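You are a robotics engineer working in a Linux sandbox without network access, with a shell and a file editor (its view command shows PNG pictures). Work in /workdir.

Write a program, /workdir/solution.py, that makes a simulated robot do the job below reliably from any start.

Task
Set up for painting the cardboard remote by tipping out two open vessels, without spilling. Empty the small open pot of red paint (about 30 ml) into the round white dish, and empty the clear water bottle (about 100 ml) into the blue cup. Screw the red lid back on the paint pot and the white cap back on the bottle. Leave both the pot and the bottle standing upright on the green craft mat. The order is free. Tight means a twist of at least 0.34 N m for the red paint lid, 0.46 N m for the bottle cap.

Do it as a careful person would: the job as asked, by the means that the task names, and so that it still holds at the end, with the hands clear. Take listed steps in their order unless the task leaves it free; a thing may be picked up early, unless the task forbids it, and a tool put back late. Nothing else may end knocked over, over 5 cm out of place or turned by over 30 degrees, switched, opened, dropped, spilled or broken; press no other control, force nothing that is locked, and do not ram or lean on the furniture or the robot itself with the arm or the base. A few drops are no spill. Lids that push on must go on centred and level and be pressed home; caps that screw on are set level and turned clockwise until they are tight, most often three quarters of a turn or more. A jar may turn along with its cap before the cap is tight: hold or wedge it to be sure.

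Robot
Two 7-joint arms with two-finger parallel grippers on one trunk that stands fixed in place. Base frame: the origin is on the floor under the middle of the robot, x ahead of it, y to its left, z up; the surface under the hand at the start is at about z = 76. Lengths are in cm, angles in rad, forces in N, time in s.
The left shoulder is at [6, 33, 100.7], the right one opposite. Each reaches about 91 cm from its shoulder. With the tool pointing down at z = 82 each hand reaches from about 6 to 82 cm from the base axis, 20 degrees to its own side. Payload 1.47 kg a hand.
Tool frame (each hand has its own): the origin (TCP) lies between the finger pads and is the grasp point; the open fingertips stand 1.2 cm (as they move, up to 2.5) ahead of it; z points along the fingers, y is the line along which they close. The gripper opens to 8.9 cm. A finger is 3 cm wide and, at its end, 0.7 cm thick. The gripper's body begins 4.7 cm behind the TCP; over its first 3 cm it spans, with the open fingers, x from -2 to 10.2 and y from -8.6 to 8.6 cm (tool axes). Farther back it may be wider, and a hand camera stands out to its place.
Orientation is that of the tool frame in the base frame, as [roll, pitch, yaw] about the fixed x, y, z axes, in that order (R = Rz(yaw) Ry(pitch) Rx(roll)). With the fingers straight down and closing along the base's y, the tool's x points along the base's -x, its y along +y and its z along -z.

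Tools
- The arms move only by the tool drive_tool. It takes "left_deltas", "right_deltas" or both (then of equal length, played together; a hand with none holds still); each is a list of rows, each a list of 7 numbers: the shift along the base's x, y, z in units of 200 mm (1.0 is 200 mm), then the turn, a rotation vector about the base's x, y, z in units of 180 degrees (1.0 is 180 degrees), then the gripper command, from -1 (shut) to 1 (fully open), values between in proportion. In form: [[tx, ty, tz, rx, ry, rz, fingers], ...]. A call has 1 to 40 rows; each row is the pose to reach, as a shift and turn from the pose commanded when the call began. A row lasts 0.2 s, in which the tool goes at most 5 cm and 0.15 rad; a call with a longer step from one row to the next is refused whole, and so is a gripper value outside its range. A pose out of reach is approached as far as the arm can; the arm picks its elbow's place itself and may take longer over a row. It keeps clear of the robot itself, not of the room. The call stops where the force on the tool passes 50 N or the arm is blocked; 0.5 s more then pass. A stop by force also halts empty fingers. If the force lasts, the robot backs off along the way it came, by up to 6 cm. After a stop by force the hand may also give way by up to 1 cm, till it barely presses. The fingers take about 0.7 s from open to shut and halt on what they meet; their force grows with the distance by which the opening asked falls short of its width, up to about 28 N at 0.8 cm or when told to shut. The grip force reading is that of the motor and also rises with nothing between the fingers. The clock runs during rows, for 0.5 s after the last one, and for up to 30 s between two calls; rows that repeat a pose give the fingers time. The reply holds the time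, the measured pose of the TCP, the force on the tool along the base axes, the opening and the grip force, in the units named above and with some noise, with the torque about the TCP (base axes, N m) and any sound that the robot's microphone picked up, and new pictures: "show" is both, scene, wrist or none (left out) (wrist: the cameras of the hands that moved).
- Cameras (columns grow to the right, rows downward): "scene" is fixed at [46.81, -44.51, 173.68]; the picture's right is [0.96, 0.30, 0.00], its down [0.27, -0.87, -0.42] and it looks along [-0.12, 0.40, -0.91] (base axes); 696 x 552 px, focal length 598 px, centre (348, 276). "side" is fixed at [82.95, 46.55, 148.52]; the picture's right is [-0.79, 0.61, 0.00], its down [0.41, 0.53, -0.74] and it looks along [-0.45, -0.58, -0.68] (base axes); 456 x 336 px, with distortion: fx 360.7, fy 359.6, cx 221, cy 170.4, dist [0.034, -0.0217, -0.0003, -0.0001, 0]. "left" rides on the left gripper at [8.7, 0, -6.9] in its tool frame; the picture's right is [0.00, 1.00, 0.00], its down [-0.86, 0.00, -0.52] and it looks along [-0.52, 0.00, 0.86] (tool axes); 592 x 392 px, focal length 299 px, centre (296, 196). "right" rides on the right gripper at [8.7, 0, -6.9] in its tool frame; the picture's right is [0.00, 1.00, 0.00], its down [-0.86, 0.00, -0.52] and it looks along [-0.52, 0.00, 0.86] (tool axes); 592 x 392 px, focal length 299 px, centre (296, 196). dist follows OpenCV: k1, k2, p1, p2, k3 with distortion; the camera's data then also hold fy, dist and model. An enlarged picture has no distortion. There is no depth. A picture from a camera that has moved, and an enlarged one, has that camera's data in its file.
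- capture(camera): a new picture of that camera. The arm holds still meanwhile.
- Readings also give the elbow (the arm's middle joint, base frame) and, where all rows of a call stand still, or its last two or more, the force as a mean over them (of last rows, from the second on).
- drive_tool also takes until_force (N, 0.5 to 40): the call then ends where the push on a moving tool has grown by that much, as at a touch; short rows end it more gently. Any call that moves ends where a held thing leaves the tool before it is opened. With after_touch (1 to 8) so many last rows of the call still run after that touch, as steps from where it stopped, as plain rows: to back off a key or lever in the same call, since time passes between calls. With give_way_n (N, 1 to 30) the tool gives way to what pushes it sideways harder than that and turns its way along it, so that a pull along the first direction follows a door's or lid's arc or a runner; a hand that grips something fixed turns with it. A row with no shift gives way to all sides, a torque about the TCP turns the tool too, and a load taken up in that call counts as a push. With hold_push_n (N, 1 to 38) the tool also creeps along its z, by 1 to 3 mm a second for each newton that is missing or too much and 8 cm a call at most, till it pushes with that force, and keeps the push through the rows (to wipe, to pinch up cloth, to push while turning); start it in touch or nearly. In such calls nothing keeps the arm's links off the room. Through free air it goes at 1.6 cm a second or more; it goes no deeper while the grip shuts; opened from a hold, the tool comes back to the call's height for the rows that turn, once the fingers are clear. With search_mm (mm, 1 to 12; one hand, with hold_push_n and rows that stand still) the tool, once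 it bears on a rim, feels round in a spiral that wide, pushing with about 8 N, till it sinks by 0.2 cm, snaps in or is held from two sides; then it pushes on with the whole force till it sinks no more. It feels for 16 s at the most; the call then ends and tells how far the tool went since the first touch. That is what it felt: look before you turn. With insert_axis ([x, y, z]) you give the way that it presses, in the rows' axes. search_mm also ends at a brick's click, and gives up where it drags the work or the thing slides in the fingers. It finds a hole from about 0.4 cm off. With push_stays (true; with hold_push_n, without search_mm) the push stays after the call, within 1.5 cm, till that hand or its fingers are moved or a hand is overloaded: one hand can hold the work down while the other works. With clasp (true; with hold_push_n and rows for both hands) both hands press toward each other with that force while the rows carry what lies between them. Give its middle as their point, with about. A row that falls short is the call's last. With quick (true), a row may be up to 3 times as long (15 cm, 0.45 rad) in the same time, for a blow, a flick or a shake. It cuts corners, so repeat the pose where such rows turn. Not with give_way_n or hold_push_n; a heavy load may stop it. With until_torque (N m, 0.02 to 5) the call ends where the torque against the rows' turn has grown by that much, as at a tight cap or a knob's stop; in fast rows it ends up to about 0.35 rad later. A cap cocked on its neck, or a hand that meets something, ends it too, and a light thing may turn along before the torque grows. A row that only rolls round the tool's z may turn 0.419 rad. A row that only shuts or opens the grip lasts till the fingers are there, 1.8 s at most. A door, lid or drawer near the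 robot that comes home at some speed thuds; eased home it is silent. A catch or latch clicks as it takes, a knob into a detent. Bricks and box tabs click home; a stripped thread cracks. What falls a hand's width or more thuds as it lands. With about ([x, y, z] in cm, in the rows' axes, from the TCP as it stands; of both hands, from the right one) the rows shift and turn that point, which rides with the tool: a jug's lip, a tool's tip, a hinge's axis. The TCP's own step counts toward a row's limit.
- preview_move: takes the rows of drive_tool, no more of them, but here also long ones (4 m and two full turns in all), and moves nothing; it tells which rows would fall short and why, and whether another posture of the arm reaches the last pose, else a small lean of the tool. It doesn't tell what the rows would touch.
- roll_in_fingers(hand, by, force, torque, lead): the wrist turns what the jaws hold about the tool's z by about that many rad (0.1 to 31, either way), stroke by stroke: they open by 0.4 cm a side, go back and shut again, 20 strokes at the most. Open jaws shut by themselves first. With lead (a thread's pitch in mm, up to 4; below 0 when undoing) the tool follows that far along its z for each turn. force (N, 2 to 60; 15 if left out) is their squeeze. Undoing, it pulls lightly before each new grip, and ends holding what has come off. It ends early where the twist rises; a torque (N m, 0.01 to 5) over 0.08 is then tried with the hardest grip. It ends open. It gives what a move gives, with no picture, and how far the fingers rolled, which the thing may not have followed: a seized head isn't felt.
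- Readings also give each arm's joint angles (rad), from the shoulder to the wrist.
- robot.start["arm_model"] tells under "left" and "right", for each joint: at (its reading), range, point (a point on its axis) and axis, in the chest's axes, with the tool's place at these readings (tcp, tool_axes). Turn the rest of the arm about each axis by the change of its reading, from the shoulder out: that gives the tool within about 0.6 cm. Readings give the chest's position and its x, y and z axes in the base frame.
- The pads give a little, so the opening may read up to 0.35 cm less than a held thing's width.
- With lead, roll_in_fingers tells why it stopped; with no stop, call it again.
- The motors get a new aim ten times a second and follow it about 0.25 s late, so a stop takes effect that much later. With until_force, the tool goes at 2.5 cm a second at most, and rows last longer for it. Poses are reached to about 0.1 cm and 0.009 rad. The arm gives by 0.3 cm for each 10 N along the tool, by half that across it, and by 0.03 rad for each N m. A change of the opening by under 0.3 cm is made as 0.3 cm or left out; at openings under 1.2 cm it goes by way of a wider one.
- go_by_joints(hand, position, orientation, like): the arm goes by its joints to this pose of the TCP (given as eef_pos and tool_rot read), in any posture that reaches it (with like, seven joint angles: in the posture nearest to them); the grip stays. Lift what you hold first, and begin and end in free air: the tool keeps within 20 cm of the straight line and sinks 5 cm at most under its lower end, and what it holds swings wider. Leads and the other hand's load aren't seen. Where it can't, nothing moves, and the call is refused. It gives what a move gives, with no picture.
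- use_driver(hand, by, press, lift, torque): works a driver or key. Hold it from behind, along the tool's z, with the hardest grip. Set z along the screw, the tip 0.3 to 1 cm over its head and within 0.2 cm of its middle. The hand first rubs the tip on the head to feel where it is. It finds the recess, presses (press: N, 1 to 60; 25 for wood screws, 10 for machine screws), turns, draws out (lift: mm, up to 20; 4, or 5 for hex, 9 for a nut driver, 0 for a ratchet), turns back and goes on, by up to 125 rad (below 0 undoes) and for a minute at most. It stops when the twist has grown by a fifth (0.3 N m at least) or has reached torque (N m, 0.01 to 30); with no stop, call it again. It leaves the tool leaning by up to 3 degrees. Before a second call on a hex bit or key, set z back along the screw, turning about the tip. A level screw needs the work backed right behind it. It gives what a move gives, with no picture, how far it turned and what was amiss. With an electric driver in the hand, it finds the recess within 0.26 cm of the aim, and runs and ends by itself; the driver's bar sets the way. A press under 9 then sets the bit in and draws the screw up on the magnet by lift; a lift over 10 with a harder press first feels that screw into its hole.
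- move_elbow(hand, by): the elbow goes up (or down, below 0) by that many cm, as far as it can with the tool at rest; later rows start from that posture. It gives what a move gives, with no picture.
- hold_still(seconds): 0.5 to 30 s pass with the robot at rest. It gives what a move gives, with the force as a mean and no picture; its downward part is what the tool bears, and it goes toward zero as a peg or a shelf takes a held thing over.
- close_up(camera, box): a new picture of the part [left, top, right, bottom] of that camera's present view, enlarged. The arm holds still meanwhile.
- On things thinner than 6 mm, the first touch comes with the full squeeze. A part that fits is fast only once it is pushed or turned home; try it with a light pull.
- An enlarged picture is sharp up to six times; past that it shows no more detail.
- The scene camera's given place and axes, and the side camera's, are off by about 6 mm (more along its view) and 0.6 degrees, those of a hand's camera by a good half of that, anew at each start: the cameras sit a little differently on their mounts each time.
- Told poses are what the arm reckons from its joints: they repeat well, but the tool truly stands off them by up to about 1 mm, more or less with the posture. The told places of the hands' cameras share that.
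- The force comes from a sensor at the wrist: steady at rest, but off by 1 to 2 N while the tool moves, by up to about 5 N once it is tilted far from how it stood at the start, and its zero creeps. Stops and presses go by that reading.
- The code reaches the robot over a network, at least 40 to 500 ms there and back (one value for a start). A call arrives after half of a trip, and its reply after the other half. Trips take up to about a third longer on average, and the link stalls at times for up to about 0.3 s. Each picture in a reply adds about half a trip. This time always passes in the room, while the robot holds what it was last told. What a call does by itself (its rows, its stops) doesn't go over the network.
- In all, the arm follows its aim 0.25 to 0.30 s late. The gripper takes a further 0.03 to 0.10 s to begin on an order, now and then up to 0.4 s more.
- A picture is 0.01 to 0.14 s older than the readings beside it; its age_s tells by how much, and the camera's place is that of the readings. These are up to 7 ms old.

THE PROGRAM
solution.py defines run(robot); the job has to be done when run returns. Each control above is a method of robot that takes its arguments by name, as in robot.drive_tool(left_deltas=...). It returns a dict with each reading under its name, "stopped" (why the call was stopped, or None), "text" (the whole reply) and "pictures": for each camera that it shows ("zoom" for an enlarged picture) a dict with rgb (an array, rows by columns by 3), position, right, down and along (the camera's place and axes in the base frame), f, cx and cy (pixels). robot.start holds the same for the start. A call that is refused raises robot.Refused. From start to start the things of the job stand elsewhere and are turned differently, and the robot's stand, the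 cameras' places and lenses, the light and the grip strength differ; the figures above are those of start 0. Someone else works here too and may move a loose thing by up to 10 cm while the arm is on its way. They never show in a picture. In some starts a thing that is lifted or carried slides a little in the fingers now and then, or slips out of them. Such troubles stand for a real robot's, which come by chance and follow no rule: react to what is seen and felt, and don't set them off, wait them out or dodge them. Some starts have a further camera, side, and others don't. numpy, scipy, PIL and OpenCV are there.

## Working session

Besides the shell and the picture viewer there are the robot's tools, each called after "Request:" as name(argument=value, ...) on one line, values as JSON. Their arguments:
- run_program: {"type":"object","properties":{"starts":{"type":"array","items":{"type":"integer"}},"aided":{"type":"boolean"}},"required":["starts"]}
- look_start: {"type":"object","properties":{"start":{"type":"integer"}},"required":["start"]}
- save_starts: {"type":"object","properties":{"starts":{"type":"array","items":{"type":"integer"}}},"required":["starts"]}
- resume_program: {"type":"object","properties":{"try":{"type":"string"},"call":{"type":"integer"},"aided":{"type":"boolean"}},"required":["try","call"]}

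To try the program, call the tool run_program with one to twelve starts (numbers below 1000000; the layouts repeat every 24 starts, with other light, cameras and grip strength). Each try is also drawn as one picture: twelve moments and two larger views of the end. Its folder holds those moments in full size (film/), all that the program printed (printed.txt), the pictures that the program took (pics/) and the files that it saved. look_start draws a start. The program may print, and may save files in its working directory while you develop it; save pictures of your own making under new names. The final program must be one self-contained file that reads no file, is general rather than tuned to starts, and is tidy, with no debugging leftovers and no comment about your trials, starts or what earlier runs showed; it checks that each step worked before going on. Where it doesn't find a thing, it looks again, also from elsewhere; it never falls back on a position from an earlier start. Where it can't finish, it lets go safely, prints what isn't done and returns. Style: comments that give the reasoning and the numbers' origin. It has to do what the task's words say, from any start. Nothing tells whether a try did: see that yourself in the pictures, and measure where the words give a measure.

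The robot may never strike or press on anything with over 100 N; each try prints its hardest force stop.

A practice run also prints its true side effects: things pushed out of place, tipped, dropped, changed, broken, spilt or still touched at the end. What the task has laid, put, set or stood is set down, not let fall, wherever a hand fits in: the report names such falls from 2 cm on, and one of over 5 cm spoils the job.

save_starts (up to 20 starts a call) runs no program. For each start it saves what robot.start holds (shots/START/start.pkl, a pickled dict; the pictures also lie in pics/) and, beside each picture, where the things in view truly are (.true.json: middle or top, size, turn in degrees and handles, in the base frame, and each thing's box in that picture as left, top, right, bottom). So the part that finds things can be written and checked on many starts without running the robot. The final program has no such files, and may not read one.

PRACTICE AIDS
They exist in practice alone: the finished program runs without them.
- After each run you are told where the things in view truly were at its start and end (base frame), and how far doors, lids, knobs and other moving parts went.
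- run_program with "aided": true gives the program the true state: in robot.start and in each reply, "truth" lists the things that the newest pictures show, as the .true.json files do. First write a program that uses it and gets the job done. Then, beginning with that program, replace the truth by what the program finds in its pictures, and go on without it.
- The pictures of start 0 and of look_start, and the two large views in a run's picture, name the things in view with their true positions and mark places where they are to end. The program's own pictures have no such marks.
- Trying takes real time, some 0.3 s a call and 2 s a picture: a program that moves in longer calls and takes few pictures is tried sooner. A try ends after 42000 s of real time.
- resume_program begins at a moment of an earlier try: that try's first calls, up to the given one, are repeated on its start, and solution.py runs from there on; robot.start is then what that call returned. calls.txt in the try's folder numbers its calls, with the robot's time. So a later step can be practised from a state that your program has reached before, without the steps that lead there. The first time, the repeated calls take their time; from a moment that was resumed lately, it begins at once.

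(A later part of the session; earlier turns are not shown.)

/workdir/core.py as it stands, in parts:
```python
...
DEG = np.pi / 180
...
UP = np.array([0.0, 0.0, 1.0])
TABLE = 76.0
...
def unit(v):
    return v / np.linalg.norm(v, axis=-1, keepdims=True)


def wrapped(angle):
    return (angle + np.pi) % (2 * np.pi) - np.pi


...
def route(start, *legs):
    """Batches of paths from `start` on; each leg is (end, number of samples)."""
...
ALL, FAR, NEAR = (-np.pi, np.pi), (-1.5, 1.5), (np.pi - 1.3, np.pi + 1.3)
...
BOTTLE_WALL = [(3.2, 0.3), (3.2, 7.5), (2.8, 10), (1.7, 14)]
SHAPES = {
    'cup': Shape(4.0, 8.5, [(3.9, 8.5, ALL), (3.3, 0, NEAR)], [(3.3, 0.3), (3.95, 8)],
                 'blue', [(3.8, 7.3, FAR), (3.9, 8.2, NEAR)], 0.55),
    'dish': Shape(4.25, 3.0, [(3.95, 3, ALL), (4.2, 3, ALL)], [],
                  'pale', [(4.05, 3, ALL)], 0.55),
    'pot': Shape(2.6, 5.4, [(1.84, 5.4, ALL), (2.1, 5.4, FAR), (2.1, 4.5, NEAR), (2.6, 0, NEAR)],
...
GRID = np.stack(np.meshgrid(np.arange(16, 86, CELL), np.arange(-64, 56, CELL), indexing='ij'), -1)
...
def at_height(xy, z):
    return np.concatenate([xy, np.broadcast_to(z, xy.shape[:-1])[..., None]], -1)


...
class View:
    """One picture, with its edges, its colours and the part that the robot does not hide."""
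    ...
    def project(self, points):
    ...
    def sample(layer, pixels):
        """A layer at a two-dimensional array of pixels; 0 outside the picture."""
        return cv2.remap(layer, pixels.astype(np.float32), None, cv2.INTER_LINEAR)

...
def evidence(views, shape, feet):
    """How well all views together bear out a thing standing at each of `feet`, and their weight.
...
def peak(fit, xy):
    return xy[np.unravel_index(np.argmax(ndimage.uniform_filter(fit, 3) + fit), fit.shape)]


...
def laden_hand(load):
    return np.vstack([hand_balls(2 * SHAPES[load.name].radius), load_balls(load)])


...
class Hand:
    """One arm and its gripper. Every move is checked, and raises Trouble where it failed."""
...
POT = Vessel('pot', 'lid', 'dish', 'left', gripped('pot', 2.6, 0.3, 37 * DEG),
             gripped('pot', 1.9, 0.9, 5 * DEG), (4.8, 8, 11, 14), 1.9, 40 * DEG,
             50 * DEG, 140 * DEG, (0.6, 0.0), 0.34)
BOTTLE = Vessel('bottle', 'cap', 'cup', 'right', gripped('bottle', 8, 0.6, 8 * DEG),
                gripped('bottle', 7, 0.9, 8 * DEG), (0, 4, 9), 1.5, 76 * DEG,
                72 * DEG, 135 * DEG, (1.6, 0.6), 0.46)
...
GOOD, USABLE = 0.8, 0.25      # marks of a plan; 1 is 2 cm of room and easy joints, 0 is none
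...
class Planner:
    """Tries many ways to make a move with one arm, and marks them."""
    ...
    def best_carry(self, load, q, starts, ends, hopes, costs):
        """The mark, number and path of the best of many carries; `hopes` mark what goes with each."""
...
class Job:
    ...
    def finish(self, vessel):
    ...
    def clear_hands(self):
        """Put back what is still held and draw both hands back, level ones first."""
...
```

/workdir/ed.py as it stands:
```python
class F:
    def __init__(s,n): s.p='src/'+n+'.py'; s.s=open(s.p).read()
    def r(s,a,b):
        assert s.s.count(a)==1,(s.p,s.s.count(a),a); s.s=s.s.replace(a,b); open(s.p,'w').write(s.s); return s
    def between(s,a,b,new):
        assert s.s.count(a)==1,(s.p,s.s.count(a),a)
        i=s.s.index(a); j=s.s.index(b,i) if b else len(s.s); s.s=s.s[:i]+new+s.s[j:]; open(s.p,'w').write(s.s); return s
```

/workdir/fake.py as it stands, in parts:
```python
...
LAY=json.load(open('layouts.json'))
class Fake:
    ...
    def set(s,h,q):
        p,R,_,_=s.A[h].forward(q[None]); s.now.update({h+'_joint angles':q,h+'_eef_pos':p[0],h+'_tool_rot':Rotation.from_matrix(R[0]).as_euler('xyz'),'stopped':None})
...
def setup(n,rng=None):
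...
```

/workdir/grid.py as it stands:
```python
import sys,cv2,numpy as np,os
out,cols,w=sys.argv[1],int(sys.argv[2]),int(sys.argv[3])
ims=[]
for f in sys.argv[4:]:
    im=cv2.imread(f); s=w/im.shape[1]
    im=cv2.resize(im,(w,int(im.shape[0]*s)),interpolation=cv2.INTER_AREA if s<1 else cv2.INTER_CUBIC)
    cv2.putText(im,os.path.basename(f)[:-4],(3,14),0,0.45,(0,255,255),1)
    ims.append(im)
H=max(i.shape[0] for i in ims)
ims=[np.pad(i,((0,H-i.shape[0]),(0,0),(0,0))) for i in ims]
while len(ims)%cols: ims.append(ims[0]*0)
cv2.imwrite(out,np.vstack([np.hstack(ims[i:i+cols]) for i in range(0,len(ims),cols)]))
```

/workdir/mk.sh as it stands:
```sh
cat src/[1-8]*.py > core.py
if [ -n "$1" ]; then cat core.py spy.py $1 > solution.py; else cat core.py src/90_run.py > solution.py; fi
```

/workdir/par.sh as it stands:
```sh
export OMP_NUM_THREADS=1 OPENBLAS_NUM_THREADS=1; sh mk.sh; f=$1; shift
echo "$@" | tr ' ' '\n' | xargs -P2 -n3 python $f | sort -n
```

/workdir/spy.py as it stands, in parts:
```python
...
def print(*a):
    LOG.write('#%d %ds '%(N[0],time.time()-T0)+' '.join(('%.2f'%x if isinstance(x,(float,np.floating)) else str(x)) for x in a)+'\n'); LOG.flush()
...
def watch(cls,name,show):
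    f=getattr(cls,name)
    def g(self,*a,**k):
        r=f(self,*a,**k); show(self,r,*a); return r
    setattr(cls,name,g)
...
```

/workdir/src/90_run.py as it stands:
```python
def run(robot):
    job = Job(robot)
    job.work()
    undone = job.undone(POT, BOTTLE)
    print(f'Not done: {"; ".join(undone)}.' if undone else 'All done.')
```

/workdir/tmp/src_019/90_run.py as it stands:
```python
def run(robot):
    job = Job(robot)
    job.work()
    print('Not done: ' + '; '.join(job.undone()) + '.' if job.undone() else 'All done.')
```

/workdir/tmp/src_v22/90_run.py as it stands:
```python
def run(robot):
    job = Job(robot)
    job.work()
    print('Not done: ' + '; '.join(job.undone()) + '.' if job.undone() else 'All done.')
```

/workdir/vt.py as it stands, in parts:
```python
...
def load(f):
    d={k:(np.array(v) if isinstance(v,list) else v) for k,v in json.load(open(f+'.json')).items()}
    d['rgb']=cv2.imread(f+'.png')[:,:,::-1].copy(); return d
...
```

```bash
cd /workdir && python - <<'EOF'
from ed import F
p=F('50_plan')
p.r("route(start, (first, 3), (via, 8)","route(start, (first, 1), (via, 8)")
s=open('spy.py').read()
s+='''
_pl=Hand._play
def _play(self,*a):
    try: return _pl(self,*a)
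    except Trouble as t:
        if 'short' in str(t): print('   SHORT',self.q,self.position,a[0][-1],[l for l in self.link.now['text'].splitlines() if ':' not in l[:22]][:3])
        raise
Hand._play=_play
watch(Job,'deliver',lambda s,r,h,p:print('plan delivered at z',p[8,2],'to',p[-1]))
'''
open('spy.py','w').write(s)
EOF
sh par.sh fake.py 4 $(seq 24 70) | cut -c1-200
```

```text
4 OK pot l 0.95 h-80/-100 z82/0.96 dz82 hold 0.71 l8 | bottle r 0.21 h70/100 bottle l 0.73 h-80/-160 z95/0.73 dz87 hold 0.88 l4 | 13s/344
24 OK cup->[45. -2.] pot l 0.78 h-59/-145 z87/0.78 dz87 hold 0.86 l4.8 | bottle r 0.89 h70/130 z89/0.89 dz89 hold 0.88 l4 | 7s/347
25 OK dish->[56. 28.] pot l 0.92 h-90/-85 z84/0.92 dz84 hold 0.86 l4.8 | bottle r 0.96 h80/115 z87/0.98 dz87 hold 0.88 l4 | 7s/350
26 OK cap->[ 55. -22.] pot l 0.96 h-90/-100 z81/0.95 dz81 hold 0.88 l8 | bottle r 0.97 h70/85 z87/0.99 dz95 top 0.95 t0 hold 0.89 l4 | 11s/341
27 OK pot->[38. 46.] pot l 0.98 h-59/-85 z81/0.98 dz84 top 0.95 t0 hold 0.80 l4.8 | bottle r 0.95 h70/115 z87/0.96 dz87 hold 0.89 l4 | 7s/340
28 OK dish->[51. -2.] pot l 0.98 h-80/-85 z81/0.98 dz81 hold 0.71 l8 | bottle r 0.21 h70/100 bottle l 0.73 h-80/-160 z95/0.73 dz87 hold 0.88 l4 | 13s/344
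29 OK cap->[ 55. -15.] pot l 0.99 h-70/-70 z82/0.99 dz84 hold 0.86 l4.8 | bottle r 0.97 h70/100 z87/0.98 dz87 hold 0.89 l4 | 9s/344
30 OK pot->[25.  8.] pot l 0.64 h-160/-160 z84/0.92 dz81 hold 0.87 l4.8 | bottle r -0.01 h130/160 bottle l 0.83 h-110/-145 z90/0.84 dz87 hold 0.69 l0 | 16s/342
31 OK dish->[49. 17.] pot l 0.89 h-70/-70 z81/0.89 dz81 hold 0.87 l4.8 | bottle r 0.96 h59/100 z87/0.98 dz90 hold 0.79 l9 | 8s/353
32 OK cap->[ 47. -32.] pot l 0.92 h10/20 z81/0.99 dz81 hold 0.87 l4.8 | bottle r 0.93 h70/160 z87/0.95 dz90 hold 0.95 l0 | 5s/342
33 OK cap->[ 53. -21.] pot l 0.98 h-80/-70 z81/0.99 dz84 hold 0.86 l4.8 | bottle r 0.98 h100/100 z87/1.00 dz90 hold 0.88 l4 | 9s/346
34 OK pot->[52. 22.] pot l 0.69 h20/20 z87/0.76 dz87 hold 0.86 l4.8 | bottle r 0.98 h100/100 z87/1.00 dz87 hold 0.89 l4 | 6s/337
35 OK pot->[31. 22.] pot l 0.98 h-100/-100 z81/0.99 dz84 hold 0.88 l4.8 | bottle r 0.93 h50/145 z87/0.95 dz87 hold 0.87 l4 | 7s/345
36 OK cup->[37.  2.] pot l 0.39 h-130/-85 pot r 0.86 h119/115 z83/0.87 dz84 top 0.68 t-1 hold 0.86 l4.8 | bottle r 0.98 h100/100 z87/1.00 dz87 hold 0.84 l0 | 30s/334
37 OK pot->[32. 32.] pot l 0.98 h-90/-100 z81/0.99 dz84 hold 0.87 l4.8 | bottle r 0.94 h160/160 z87/0.94 dz87 hold 0.84 l4 | 8s/339
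38 OK bottle->[ 34. -29.] pot l 0.95 h-90/-115 z82/0.95 dz82 top 0.95 t0 hold 0.87 l4.8 | bottle r 0.96 h80/130 z87/0.97 dz87 hold 0.95 l0 | 5s/335
39 OK cap->[ 48. -19.] pot l 0.97 h-90/-100 z82/0.98 dz82 hold 0.86 l4.8 | bottle r 0.97 h70/100 z87/0.98 dz90 hold 0.83 l4 | 8s/346
40 OK dish->[50. -1.] pot l 0.99 h-100/-100 z81/0.99 dz84 hold 0.78 l11 | bottle r 0.96 h70/115 z87/0.96 dz87 hold 0.88 l4 | 10s/338
41 OK dish->[50.  9.] pot l 0.98 h-80/-85 z82/0.98 dz82 hold 0.83 l4.8 | bottle r 0.97 h90/85 z87/1.00 dz87 hold 0.88 l4 | 7s/341
42 OK pot->[38. 31.] pot l 0.95 h-80/-130 z81/0.96 dz81 hold 0.86 l4.8 | bottle r 0.96 h70/115 z87/0.98 dz90 hold 0.88 l4 | 6s/347
43 OK dish->[50. 22.] pot l 0.90 h-80/-70 z81/0.91 dz81 hold 0.86 l4.8 | bottle r 0.96 h90/130 z87/0.98 dz87 hold 0.83 l4 | 7s/340
44 OK lid->[29. 24.] pot l 0.79 h-50/-115 z81/0.89 dz81 top 0.47 t-1 hold 0.85 l4.8 | bottle r 0.65 h90/160 z87/0.95 dz87 hold 0.96 l0 | 6s/323
45 OK cap->[ 50. -29.] pot l 0.92 h-29/-100 z82/0.92 dz82 hold 0.83 l4.8 | bottle r 0.96 h59/100 z87/0.98 dz90 hold 0.96 l0 | 5s/340
46 OK dish->[45. 12.] pot l 0.99 h-90/-85 z81/0.99 dz84 hold 0.86 l4.8 | bottle r 0.95 h59/115 z87/0.97 dz87 hold 0.84 l4 | 9s/347
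47 OK pot->[37. 31.] pot l 0.93 h-80/-85 z81/0.93 dz84 hold 0.87 l4.8 | bottle r 0.01 h170/145 bottle l 0.98 h-110/-115 z87/0.98 dz95 hold 0.89 l4 | 23s/349
48 OK pot->[47. 12.] pot l 0.98 h-100/-115 z81/0.98 dz81 hold 0.90 l8 | bottle r 0.96 h70/85 z89/0.96 dz90 hold 0.82 l4 | 9s/345
49 OK pot->[45. -7.] pot l 0.78 h-130/-115 z84/0.88 dz84 hold 0.86 l4.8 | bottle r 0.96 h80/115 z87/0.98 dz87 hold 0.88 l4 | 9s/350
50 OK lid->[40. 12.] pot l 0.92 h-90/-100 z83/0.93 dz82 hold 0.82 l8 | bottle r 0.97 h70/85 z87/0.99 dz95 hold 0.89 l4 | 11s/345
51 OK cup->[36. -2.] pot l 0.98 h-70/-85 z81/0.99 dz84 top 0.95 t0 hold 0.80 l4.8 | bottle r 0.95 h70/115 z87/0.97 dz87 hold 0.89 l4 | 7s/338
52 FAIL cap->[ 56. -23.] pot l 0.95 h-80/-100 z82/0.96 dz82 hold 0.71 l8 | bottle r 0.21 h70/100 bottle l 0.33 h-90/-85 !! there is no way to take the bottle from the side. bottle r 0.21 h70/100 bottl
53 FAIL lid->[34. 16.] pot l 0.98 h-80/-85 z81/0.98 dz84 hold 0.90 l8 | bottle r 0.97 h70/100 z87/0.98 !! there is no room on the mat to close the bottle. dz87 !! there is no room on the mat to close 
54 OK bottle->[ 34. -39.] pot l 0.90 h50/20 z82/0.98 dz84 hold 0.87 l4.8 | bottle r -0.00 h140/160 bottle l 0.84 h-110/-160 z90/0.84 dz87 hold 0.70 l0 | 14s/340
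55 OK cap->[ 48. -28.] pot l 0.99 h-80/-85 z81/0.99 dz84 hold 0.86 l4.8 | bottle r 0.96 h59/100 z87/0.98 dz90 hold 0.88 l4 | 7s/348
56 OK cup->[ 37. -23.] pot l 0.92 h10/20 z81/0.99 dz81 hold 0.87 l4.8 | bottle r 0.97 h70/100 z87/0.98 dz90 hold 0.95 l0 | 9s/343
57 OK pot->[36. 38.] pot l 0.99 h-70/-70 z81/1.00 dz84 hold 0.86 l4.8 | bottle r 0.98 h100/100 z87/1.00 dz87 hold 0.88 l4 | 8s/343
58 OK dish->[51. 13.] pot l 0.97 h-80/-130 z82/0.97 dz84 hold 0.87 l4.8 | bottle r 0.98 h100/100 z87/1.00 dz87 hold 0.89 l4 | 8s/338
59 OK lid->[33.  5.] pot l 0.99 h-100/-100 z81/0.99 dz81 hold 0.87 l4.8 | bottle r 0.93 h50/145 z87/0.95 dz87 hold 0.88 l4 | 7s/346
60 OK bottle->[ 42. -15.] pot l 0.39 h-130/-85 pot r 0.96 h119/130 z82/0.99 dz82 top 0.68 t-1 hold 0.89 l8 | bottle r 0.96 h90/130 z87/0.98 dz87 hold 0.96 l0 | 27s/332
61 OK cup->[ 28. -13.] pot l 0.98 h-100/-100 z81/1.00 dz84 hold 0.87 l4.8 | bottle r 0.62 h160/160 z87/0.63 dz87 hold 0.84 l4 | 23s/346
62 OK cup->[ 28. -19.] pot l 0.95 h-90/-115 z82/0.95 dz82 top 0.95 t0 hold 0.87 l4.8 | bottle r 0.94 h70/160 z87/0.95 dz87 hold 0.95 l0 | 5s/337
63 OK cup->[ 47. -10.] pot l 0.97 h-90/-100 z82/0.98 dz82 hold 0.86 l4.8 | bottle r 0.98 h70/85 z87/0.99 dz90 hold 0.89 l4 | 15s/345
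64 OK dish->[37. -5.] pot l 0.93 h-100/-115 z83/0.93 dz82 hold 0.84 l8 | bottle r 0.96 h70/115 z87/0.96 dz87 hold 0.95 l0 | 6s/334
65 OK bottle->[40.  5.] pot l 0.98 h-70/-85 z82/0.99 dz84 hold 0.83 l4.8 | bottle r 0.62 h-20/-20 z87/0.84 dz90 hold 0.88 l4 | 8s/347
66 OK cap->[ 49. -24.] pot l 0.95 h-80/-130 z81/0.96 dz81 hold 0.86 l4.8 | bottle r 0.96 h70/115 z87/0.98 dz90 hold 0.88 l4 | 6s/342
67 OK lid->[36. 16.] pot l 0.96 h-80/-70 z81/0.95 dz84 hold 0.86 l4.8 | bottle r 0.96 h90/130 z87/0.98 dz87 hold 0.83 l4 | 10s/343
68 OK cup->[ 33. -25.] pot l 0.79 h-50/-115 z81/0.88 dz81 hold 0.85 l4.8 | bottle r -0.28 h140/85 bottle l 0.97 h-119/-115 z87/0.98 dz87 hold 0.96 l0 | 8s/320
69 OK pot->[47. 23.] pot l 0.98 h-100/-100 z82/0.97 dz82 hold 0.83 l4.8 | bottle r 0.96 h59/100 z87/0.98 dz87 hold 0.95 l0 | 5s/335
70 OK dish->[38.  3.] pot l 0.98 h-90/-100 z82/0.98 dz82 hold 0.87 l4.8 | bottle r 0.95 h59/115 z87/0.97 dz87 hold 0.87 l4 | 7s/333
```

```bash
cd /workdir && cat > t_l53.py <<'EOF'
from fake import *
import builtins
n=int(sys.argv[1]); out=setup(n%24,np.random.default_rng(n) if n>=24 else None); r=Fake(n%24); job=Job(r); job.clear_hands(); sc=job.scene
core.print=lambda *a: builtins.print(*[np.round(x,2) if isinstance(x,float) else x for x in a]) if a[0]=='plan spot' else 0
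job.finish(POT); print(sc.places, LAY[str(n%24)]['mat'])
if len(sys.argv)>2:
    o=Planner.carry
    def c(*a): r=o(*a); print('  carry',round(r[0],2),a[3],a[4]); return r
    Planner.carry=c
try: job.finish(BOTTLE)
except Trouble as t: print(t)
EOF
python t_l53.py 53; python t_l53.py 52 1 | tail -12
```

```text
plan spot [62.4 21.6] 1.0 -0.19 -0.19
plan spot [68.  21.6] 1.0 -0.2 -0.2
plan spot [62.4 16. ] 1.0 0.03 0.03
plan spot [68. 16.] 1.0 0.44 0.44
plan spot [62.4 10.4] 1.0 0.78 0.78
plan spot [65.6 12. ] 1.0 0.77 0.77
plan spot [64.8  8.8] 1.0 0.79 0.79
plan spot [62.4  7.2] 1.0 0.81 0.81
plan spot [62.4  4. ] 1.0 0.89 0.89
{'cup': array([44.8,  3.5]), 'dish': array([49.3, 19.1]), 'pot': array([62.4,  4. ]), 'bottle': array([ 45.2, -35.5]), 'cap': array([ 62.2, -14.8])} [68.9, 11.1]
plan spot [62.4  0.8] 0.84 -0.46 -0.46
there is no room on the mat to close the bottle
plan spot [63.2 16.8] 1.0 -0.12 -0.12
plan spot [68.8 16.8] 1.0 -0.13 -0.13
plan spot [63.2 11.2] 1.0 0.79 0.79
plan spot [66.4 12. ] 1.0 0.53 0.53
plan spot [63.2  8. ] 1.0 0.98 0.9
{'cup': array([ 39.3, -19. ]), 'dish': array([43.8,  3.3]), 'pot': array([63.2,  8. ]), 'bottle': array([ 58.3, -33.8]), 'cap': array([ 55.97, -22.97])} [70.28615540727728, 6.142465534536132]
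  carry 0.22 [ 58.1  -34.36  84.08   1.22   0.14   0.  ] [ 28.9  -24.26  86.98   1.75   0.14   0.  ]
  carry 0.5 [ 58.3  -33.21  84.08  -1.57   0.14   0.  ] [ 27.89 -16.61  86.98  -1.48   0.14  -0.  ]
there is no way to take the bottle from the side
```

```bash
cd /workdir && python - <<'EOF'
from ed import F
p=F('50_plan')
p.r("laden_hand(load))[0] - costs[:, 0]","laden_hand(load))[0] * (1 - costs[:, 0])")
p.r("""    liking -= liking.max()
""","""    if {'cap', 'lid'} <= set(scene.places):  # the other hand may reach no more than its own corner
        corner = spots[np.argmin(np.linalg.norm(spots - holder.arm.points[0, :2], axis=1))]
        liking += 0.04 * np.minimum(np.linalg.norm(spots - corner, axis=1), 14)
    liking -= liking.max()
""")
p.r("GOOD, USABLE = 0.8, 0.25 ","GOOD, USABLE = 0.8, 0.15 ")
EOF
sh par.sh fake.py 5 52 53 $(seq 71 130) | cut -c1-230 | awk '/FAIL|!!/ || NR<4 {print} /OK/{n++} END{print n, NR}'
```

```text
5 OK pot l 0.99 h-70/-70 z82/0.99 dz90 hold 0.80 l4.8 | bottle r 0.97 h70/100 z87/0.98 dz87 hold 0.89 l4 | 7s/344
52 OK cap->[ 56. -23.] pot l 0.95 h-80/-100 z82/0.96 dz82 hold 0.81 l4.8 | bottle r 0.27 h70/100 bottle l 0.33 h-90/-85 z90/0.27 dz95 hold 0.88 l4 | 8s/346
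53 OK lid->[34. 16.] pot l 0.98 h-80/-85 z81/0.98 dz84 hold 0.85 l4.8 | bottle r 0.97 h70/100 z87/0.98 dz87 hold 0.89 l4 | 7s/343
63 63
```

```bash
cd /workdir; grep -n 'corner' src/50_plan.py; ls runs | tail -3; ls runs/022_start45/pics | grep png | sed -n '75,100p' | tr '\n' ' '; ls runs/019_start29/pics | grep png | tail -20 | tr '\n' ' '
```

```text
236:    if {'cap', 'lid'} <= set(scene.places):  # the other hand may reach no more than its own corner
237:        corner = spots[np.argmin(np.linalg.norm(spots - holder.arm.points[0, :2], axis=1))]
238:        liking += 0.04 * np.minimum(np.linalg.norm(spots - corner, axis=1), 14)
022_start43
022_start44
022_start45
223_side.png 226_scene.png 227_right.png 228_left.png 229_side.png 231_scene.png 232_right.png 233_left.png 234_side.png 237_left.png 238_left.png 248_left.png 250_left.png 253_right.png 255_right.png 257_scene.png 258_right.png 259_left.png 260_side.png 262_left.png 264_left.png 266_left.png 270_right.png 272_right.png 274_right.png 276_scene.png 451_left.png 452_side.png 454_left.png 456_left.png 459_right.png 461_right.png 463_scene.png 464_right.png 465_left.png 466_side.png 468_left.png 470_left.png 472_left.png 475_right.png 477_right.png 479_right.png 481_scene.png 482_right.png 483_left.png 484_side.png 
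```

```bash
cd /workdir && ls runs/019_start29/pics | grep png | tail -28 | head -8 | tr '\n' ' '; python grid.py tmp/a.png 3 520 runs/022_start45/pics/{248_left,250_left,255_right}.png $(ls runs/019_start29/pics/*.png | tail -26 | head -4 | tail -3)
```

```text
436_left.png 438_left.png 440_left.png 443_right.png 445_right.png 447_right.png 449_scene.png 450_right.png 
```

View /workdir/tmp/a.png

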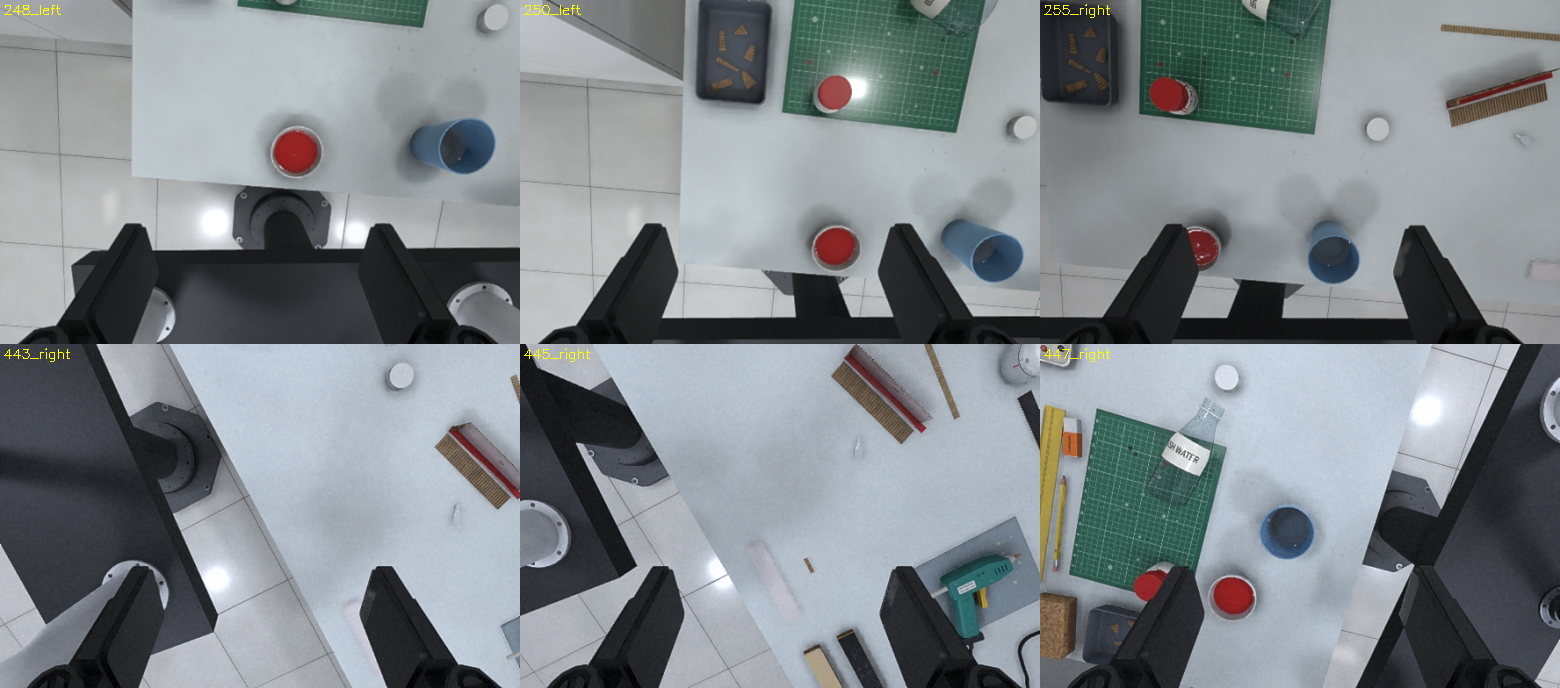

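```bash
cd /workdir && python - <<'EOF'
from ed import F
v=F('20_vision')
v.r("Shape = namedtuple('Shape', 'radius height arcs wall colour tints usual')","Shape = namedtuple('Shape', 'radius height arcs wall colour tints usual axis', defaults=[UP])")
v.r("""        away = unit((feet - self.eye) * [1, 1, 0] + 1e-6)
        across = np.cross(UP, away)
        layer""","""        across = unit(np.cross(shape.axis, feet - self.eye) + 1e-6)
        away = np.cross(across, shape.axis)
        layer""")
v.r("y * across + z * UP)","y * across + z * shape.axis)")
p=F('50_plan')
p.r("""        mark, n, path = self.best_carry(""","""        # Receivers stand near the table's edge; a vessel that slips on that side would be lost.
        costs += 0.015 * np.maximum(0, self.scene.places[vessel.receiver][0] - ends[:, 0])
        mark, n, path = self.best_carry(""")
EOF
sh mk.sh; cat > t_lie.py <<'EOF'
import sys,time,glob,vt
from core import *
def views(d,lo,hi):
    out=[]
    for f in sorted(glob.glob(d+'/pics/*.png')):
        n,c=f[:-4].split('/')[-1].split('_')
        if lo<=int(n)<=hi and c!='zoom':
            v0=View(vt.load(d+'/pics/000_'+c)); px=v0.project(at_height(GRID[30:100,40:240],TABLE)); W=np.median(v0.sample(v0.log,px)[v0.sample(v0.clear,px)>.99],0)
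            v=View(vt.load(f[:-4]),W,c in('scene','side'))
            if not v.fixed: v.clear[250:,:190]=0; v.clear[250:,400:]=0
            out.append(v)
    return out
if __name__=='__main__':
  for d,lo,hi,c in (('runs/022_start45',248,279,(78.7,-8.5)),('runs/019_start29',454,484,(63.2,-2.2))):
    V=views(d,lo,hi); st=np.arange(-12,12.1,.4); xy=np.stack(np.meshgrid(st,st,indexing='ij'),-1)+c
    for near in (0,1):
        sh=SHAPES['bottle']; t=time.time(); R=[]
        if near: sh=sh._replace(arcs=[(r,h,NEAR) for r,h,_ in sh.arcs])
        for a in np.arange(0,360,7.5):
            ax=np.array([np.cos(a*DEG),np.sin(a*DEG),0])
            fit=evidence(V,sh._replace(axis=ax),at_height(xy,79.5)-8.4*ax)[0]; R.append((fit.max(),a,*(peak(fit,xy)-c)))
        R.sort(reverse=True); print(d,len(V),near,'%.0fs'%(time.time()-t),np.round(R[:2],2).tolist(),[np.round(r,2).tolist() for r in R if abs(wrapped((r[1]-R[0][1])*DEG))>.5][:2])
EOF
python t_lie.py
```

```text
runs/022_start45 18 0 58s [[0.55, 247.5, 3.6, 7.6], [0.54, 240.0, 4.0, 7.6]] [[0.5, 60.0, 0.4, 0.4], [0.41, 75.0, -2.8, -7.6]]
runs/022_start45 18 1 56s [[0.66, 60.0, 0.4, 0.0], [0.64, 240.0, 4.0, 7.6]] [[0.64, 240.0, 4.0, 7.6], [0.64, 247.5, 4.0, 7.6]]
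runs/019_start29 18 0 58s [[0.59, 262.5, 0.0, 0.0], [0.56, 187.5, 4.0, 1.6]] [[0.56, 187.5, 4.0, 1.6], [0.54, 180.0, 4.0, 1.6]]
runs/019_start29 18 1 50s [[0.66, 277.5, -1.6, 5.2], [0.63, 262.5, 0.0, 0.0]] [[0.54, 187.5, 4.4, 1.6], [0.47, 180.0, 4.4, 1.2]]
```

```bash
cd /workdir && cat > t_lie2.py <<'EOF'
from t_lie import *
rows=[]
for d,lo,hi,c,a in (('runs/022_start45',248,279,(78.9,-8.4),61),('runs/019_start29',454,484,(63.2,-2.2),262)):
    V=views(d,lo,hi); ax=np.array([np.cos(a*DEG),np.sin(a*DEG),0]); foot=np.r_[c,79.5]-8.4*ax; ims=[]
    for v in V:
        ac=unit(np.cross(ax,foot-v.eye)); H,Y=np.meshgrid(np.arange(19,-3,-.05),np.arange(-5,5,.05),indexing='ij')
        px=v.project(foot+H[...,None]*ax+Y[...,None]*ac)
        if v.sample(v.clear,px).mean()<.7: continue
        im=cv2.remap(v.picture['rgb'],px.astype(np.float32),None,cv2.INTER_CUBIC)
        for r,h in BOTTLE_WALL+[(1.9,14.8),(1.6,16.8)]:
            for s in(-1,1): cv2.circle(im,(int((5+s*r)*20),int((19-h)*20)),2,(255,0,0),-1)
        ims.append(im)
    ims=(ims+[ims[0]*0]*8)[:8]; rows.append(np.hstack(ims))
cv2.imwrite('tmp/a.png',np.vstack(rows)[:,:,::-1])
EOF
python t_lie2.py
```

```text
(no output)
```

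View /workdir/tmp/a.png

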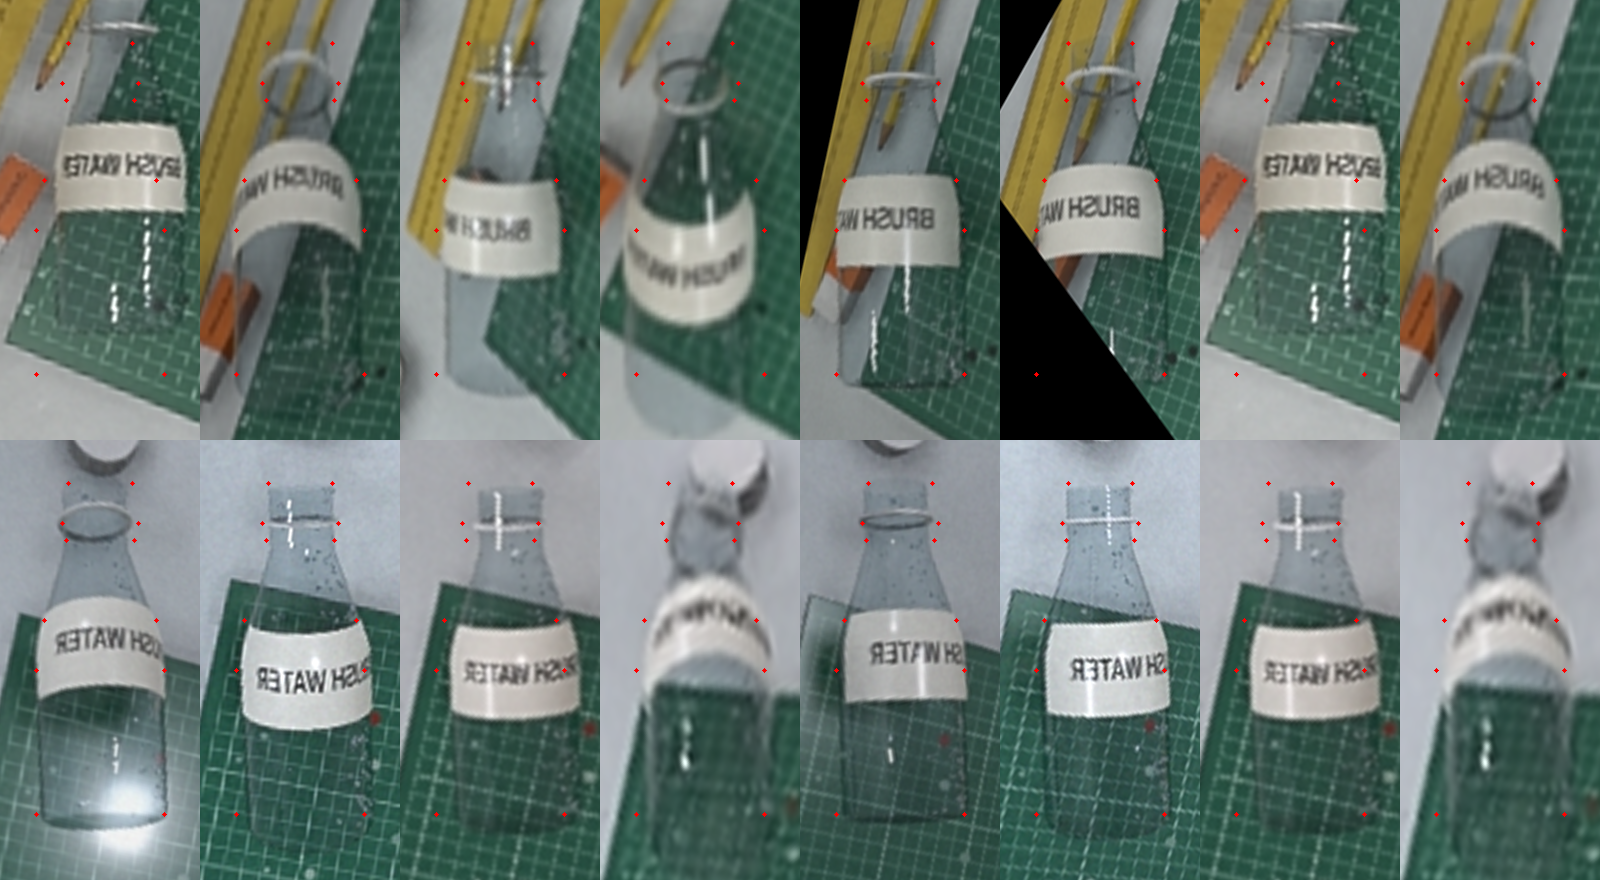

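```bash
cd /workdir && python - <<'EOF'
s=open('t_lie.py').read()
s=s.replace("        if near: sh=sh._replace(arcs=[(r,h,NEAR) for r,h,_ in sh.arcs])\n","        sh=sh._replace(arcs=[(1.85,14.8,ALL),(3.2,5.5,ALL),(2.8,10,ALL)]+near*[(3.1,0,NEAR),(1.6,16.8,NEAR)],tints=[(2.2,6.5,ALL),(2,9,ALL)],usual=.3)\n")
s=s.replace("(248,279","(248,260").replace("484,(63","466,(63").replace("np.arange(0,360,7.5)","np.arange(0,360,6)")
open('t_lie.py','w').write(s)
EOF
python t_lie.py
```

```text
runs/022_start45 18 0 81s [[0.94, 60.0, 0.4, 0.0], [0.8, 66.0, 0.4, 0.0]] [[0.62, 252.0, -0.4, -2.0], [0.59, 246.0, -0.8, -2.0]]
runs/022_start45 18 1 86s [[0.81, 60.0, 0.4, 0.0], [0.68, 66.0, 0.4, 0.0]] [[0.51, 252.0, -0.4, -2.0], [0.5, 246.0, -0.8, -2.0]]
runs/019_start29 8 0 34s [[0.91, 258.0, 0.0, 0.0], [0.89, 264.0, 0.4, 0.0]] [[0.59, 186.0, 2.0, 2.4], [0.57, 6.0, -11.6, 6.8]]
runs/019_start29 8 1 37s [[0.8, 258.0, 0.0, 0.0], [0.77, 264.0, 0.0, 0.0]] [[0.54, 186.0, 2.0, 2.4], [0.52, 6.0, -11.6, 6.8]]
```

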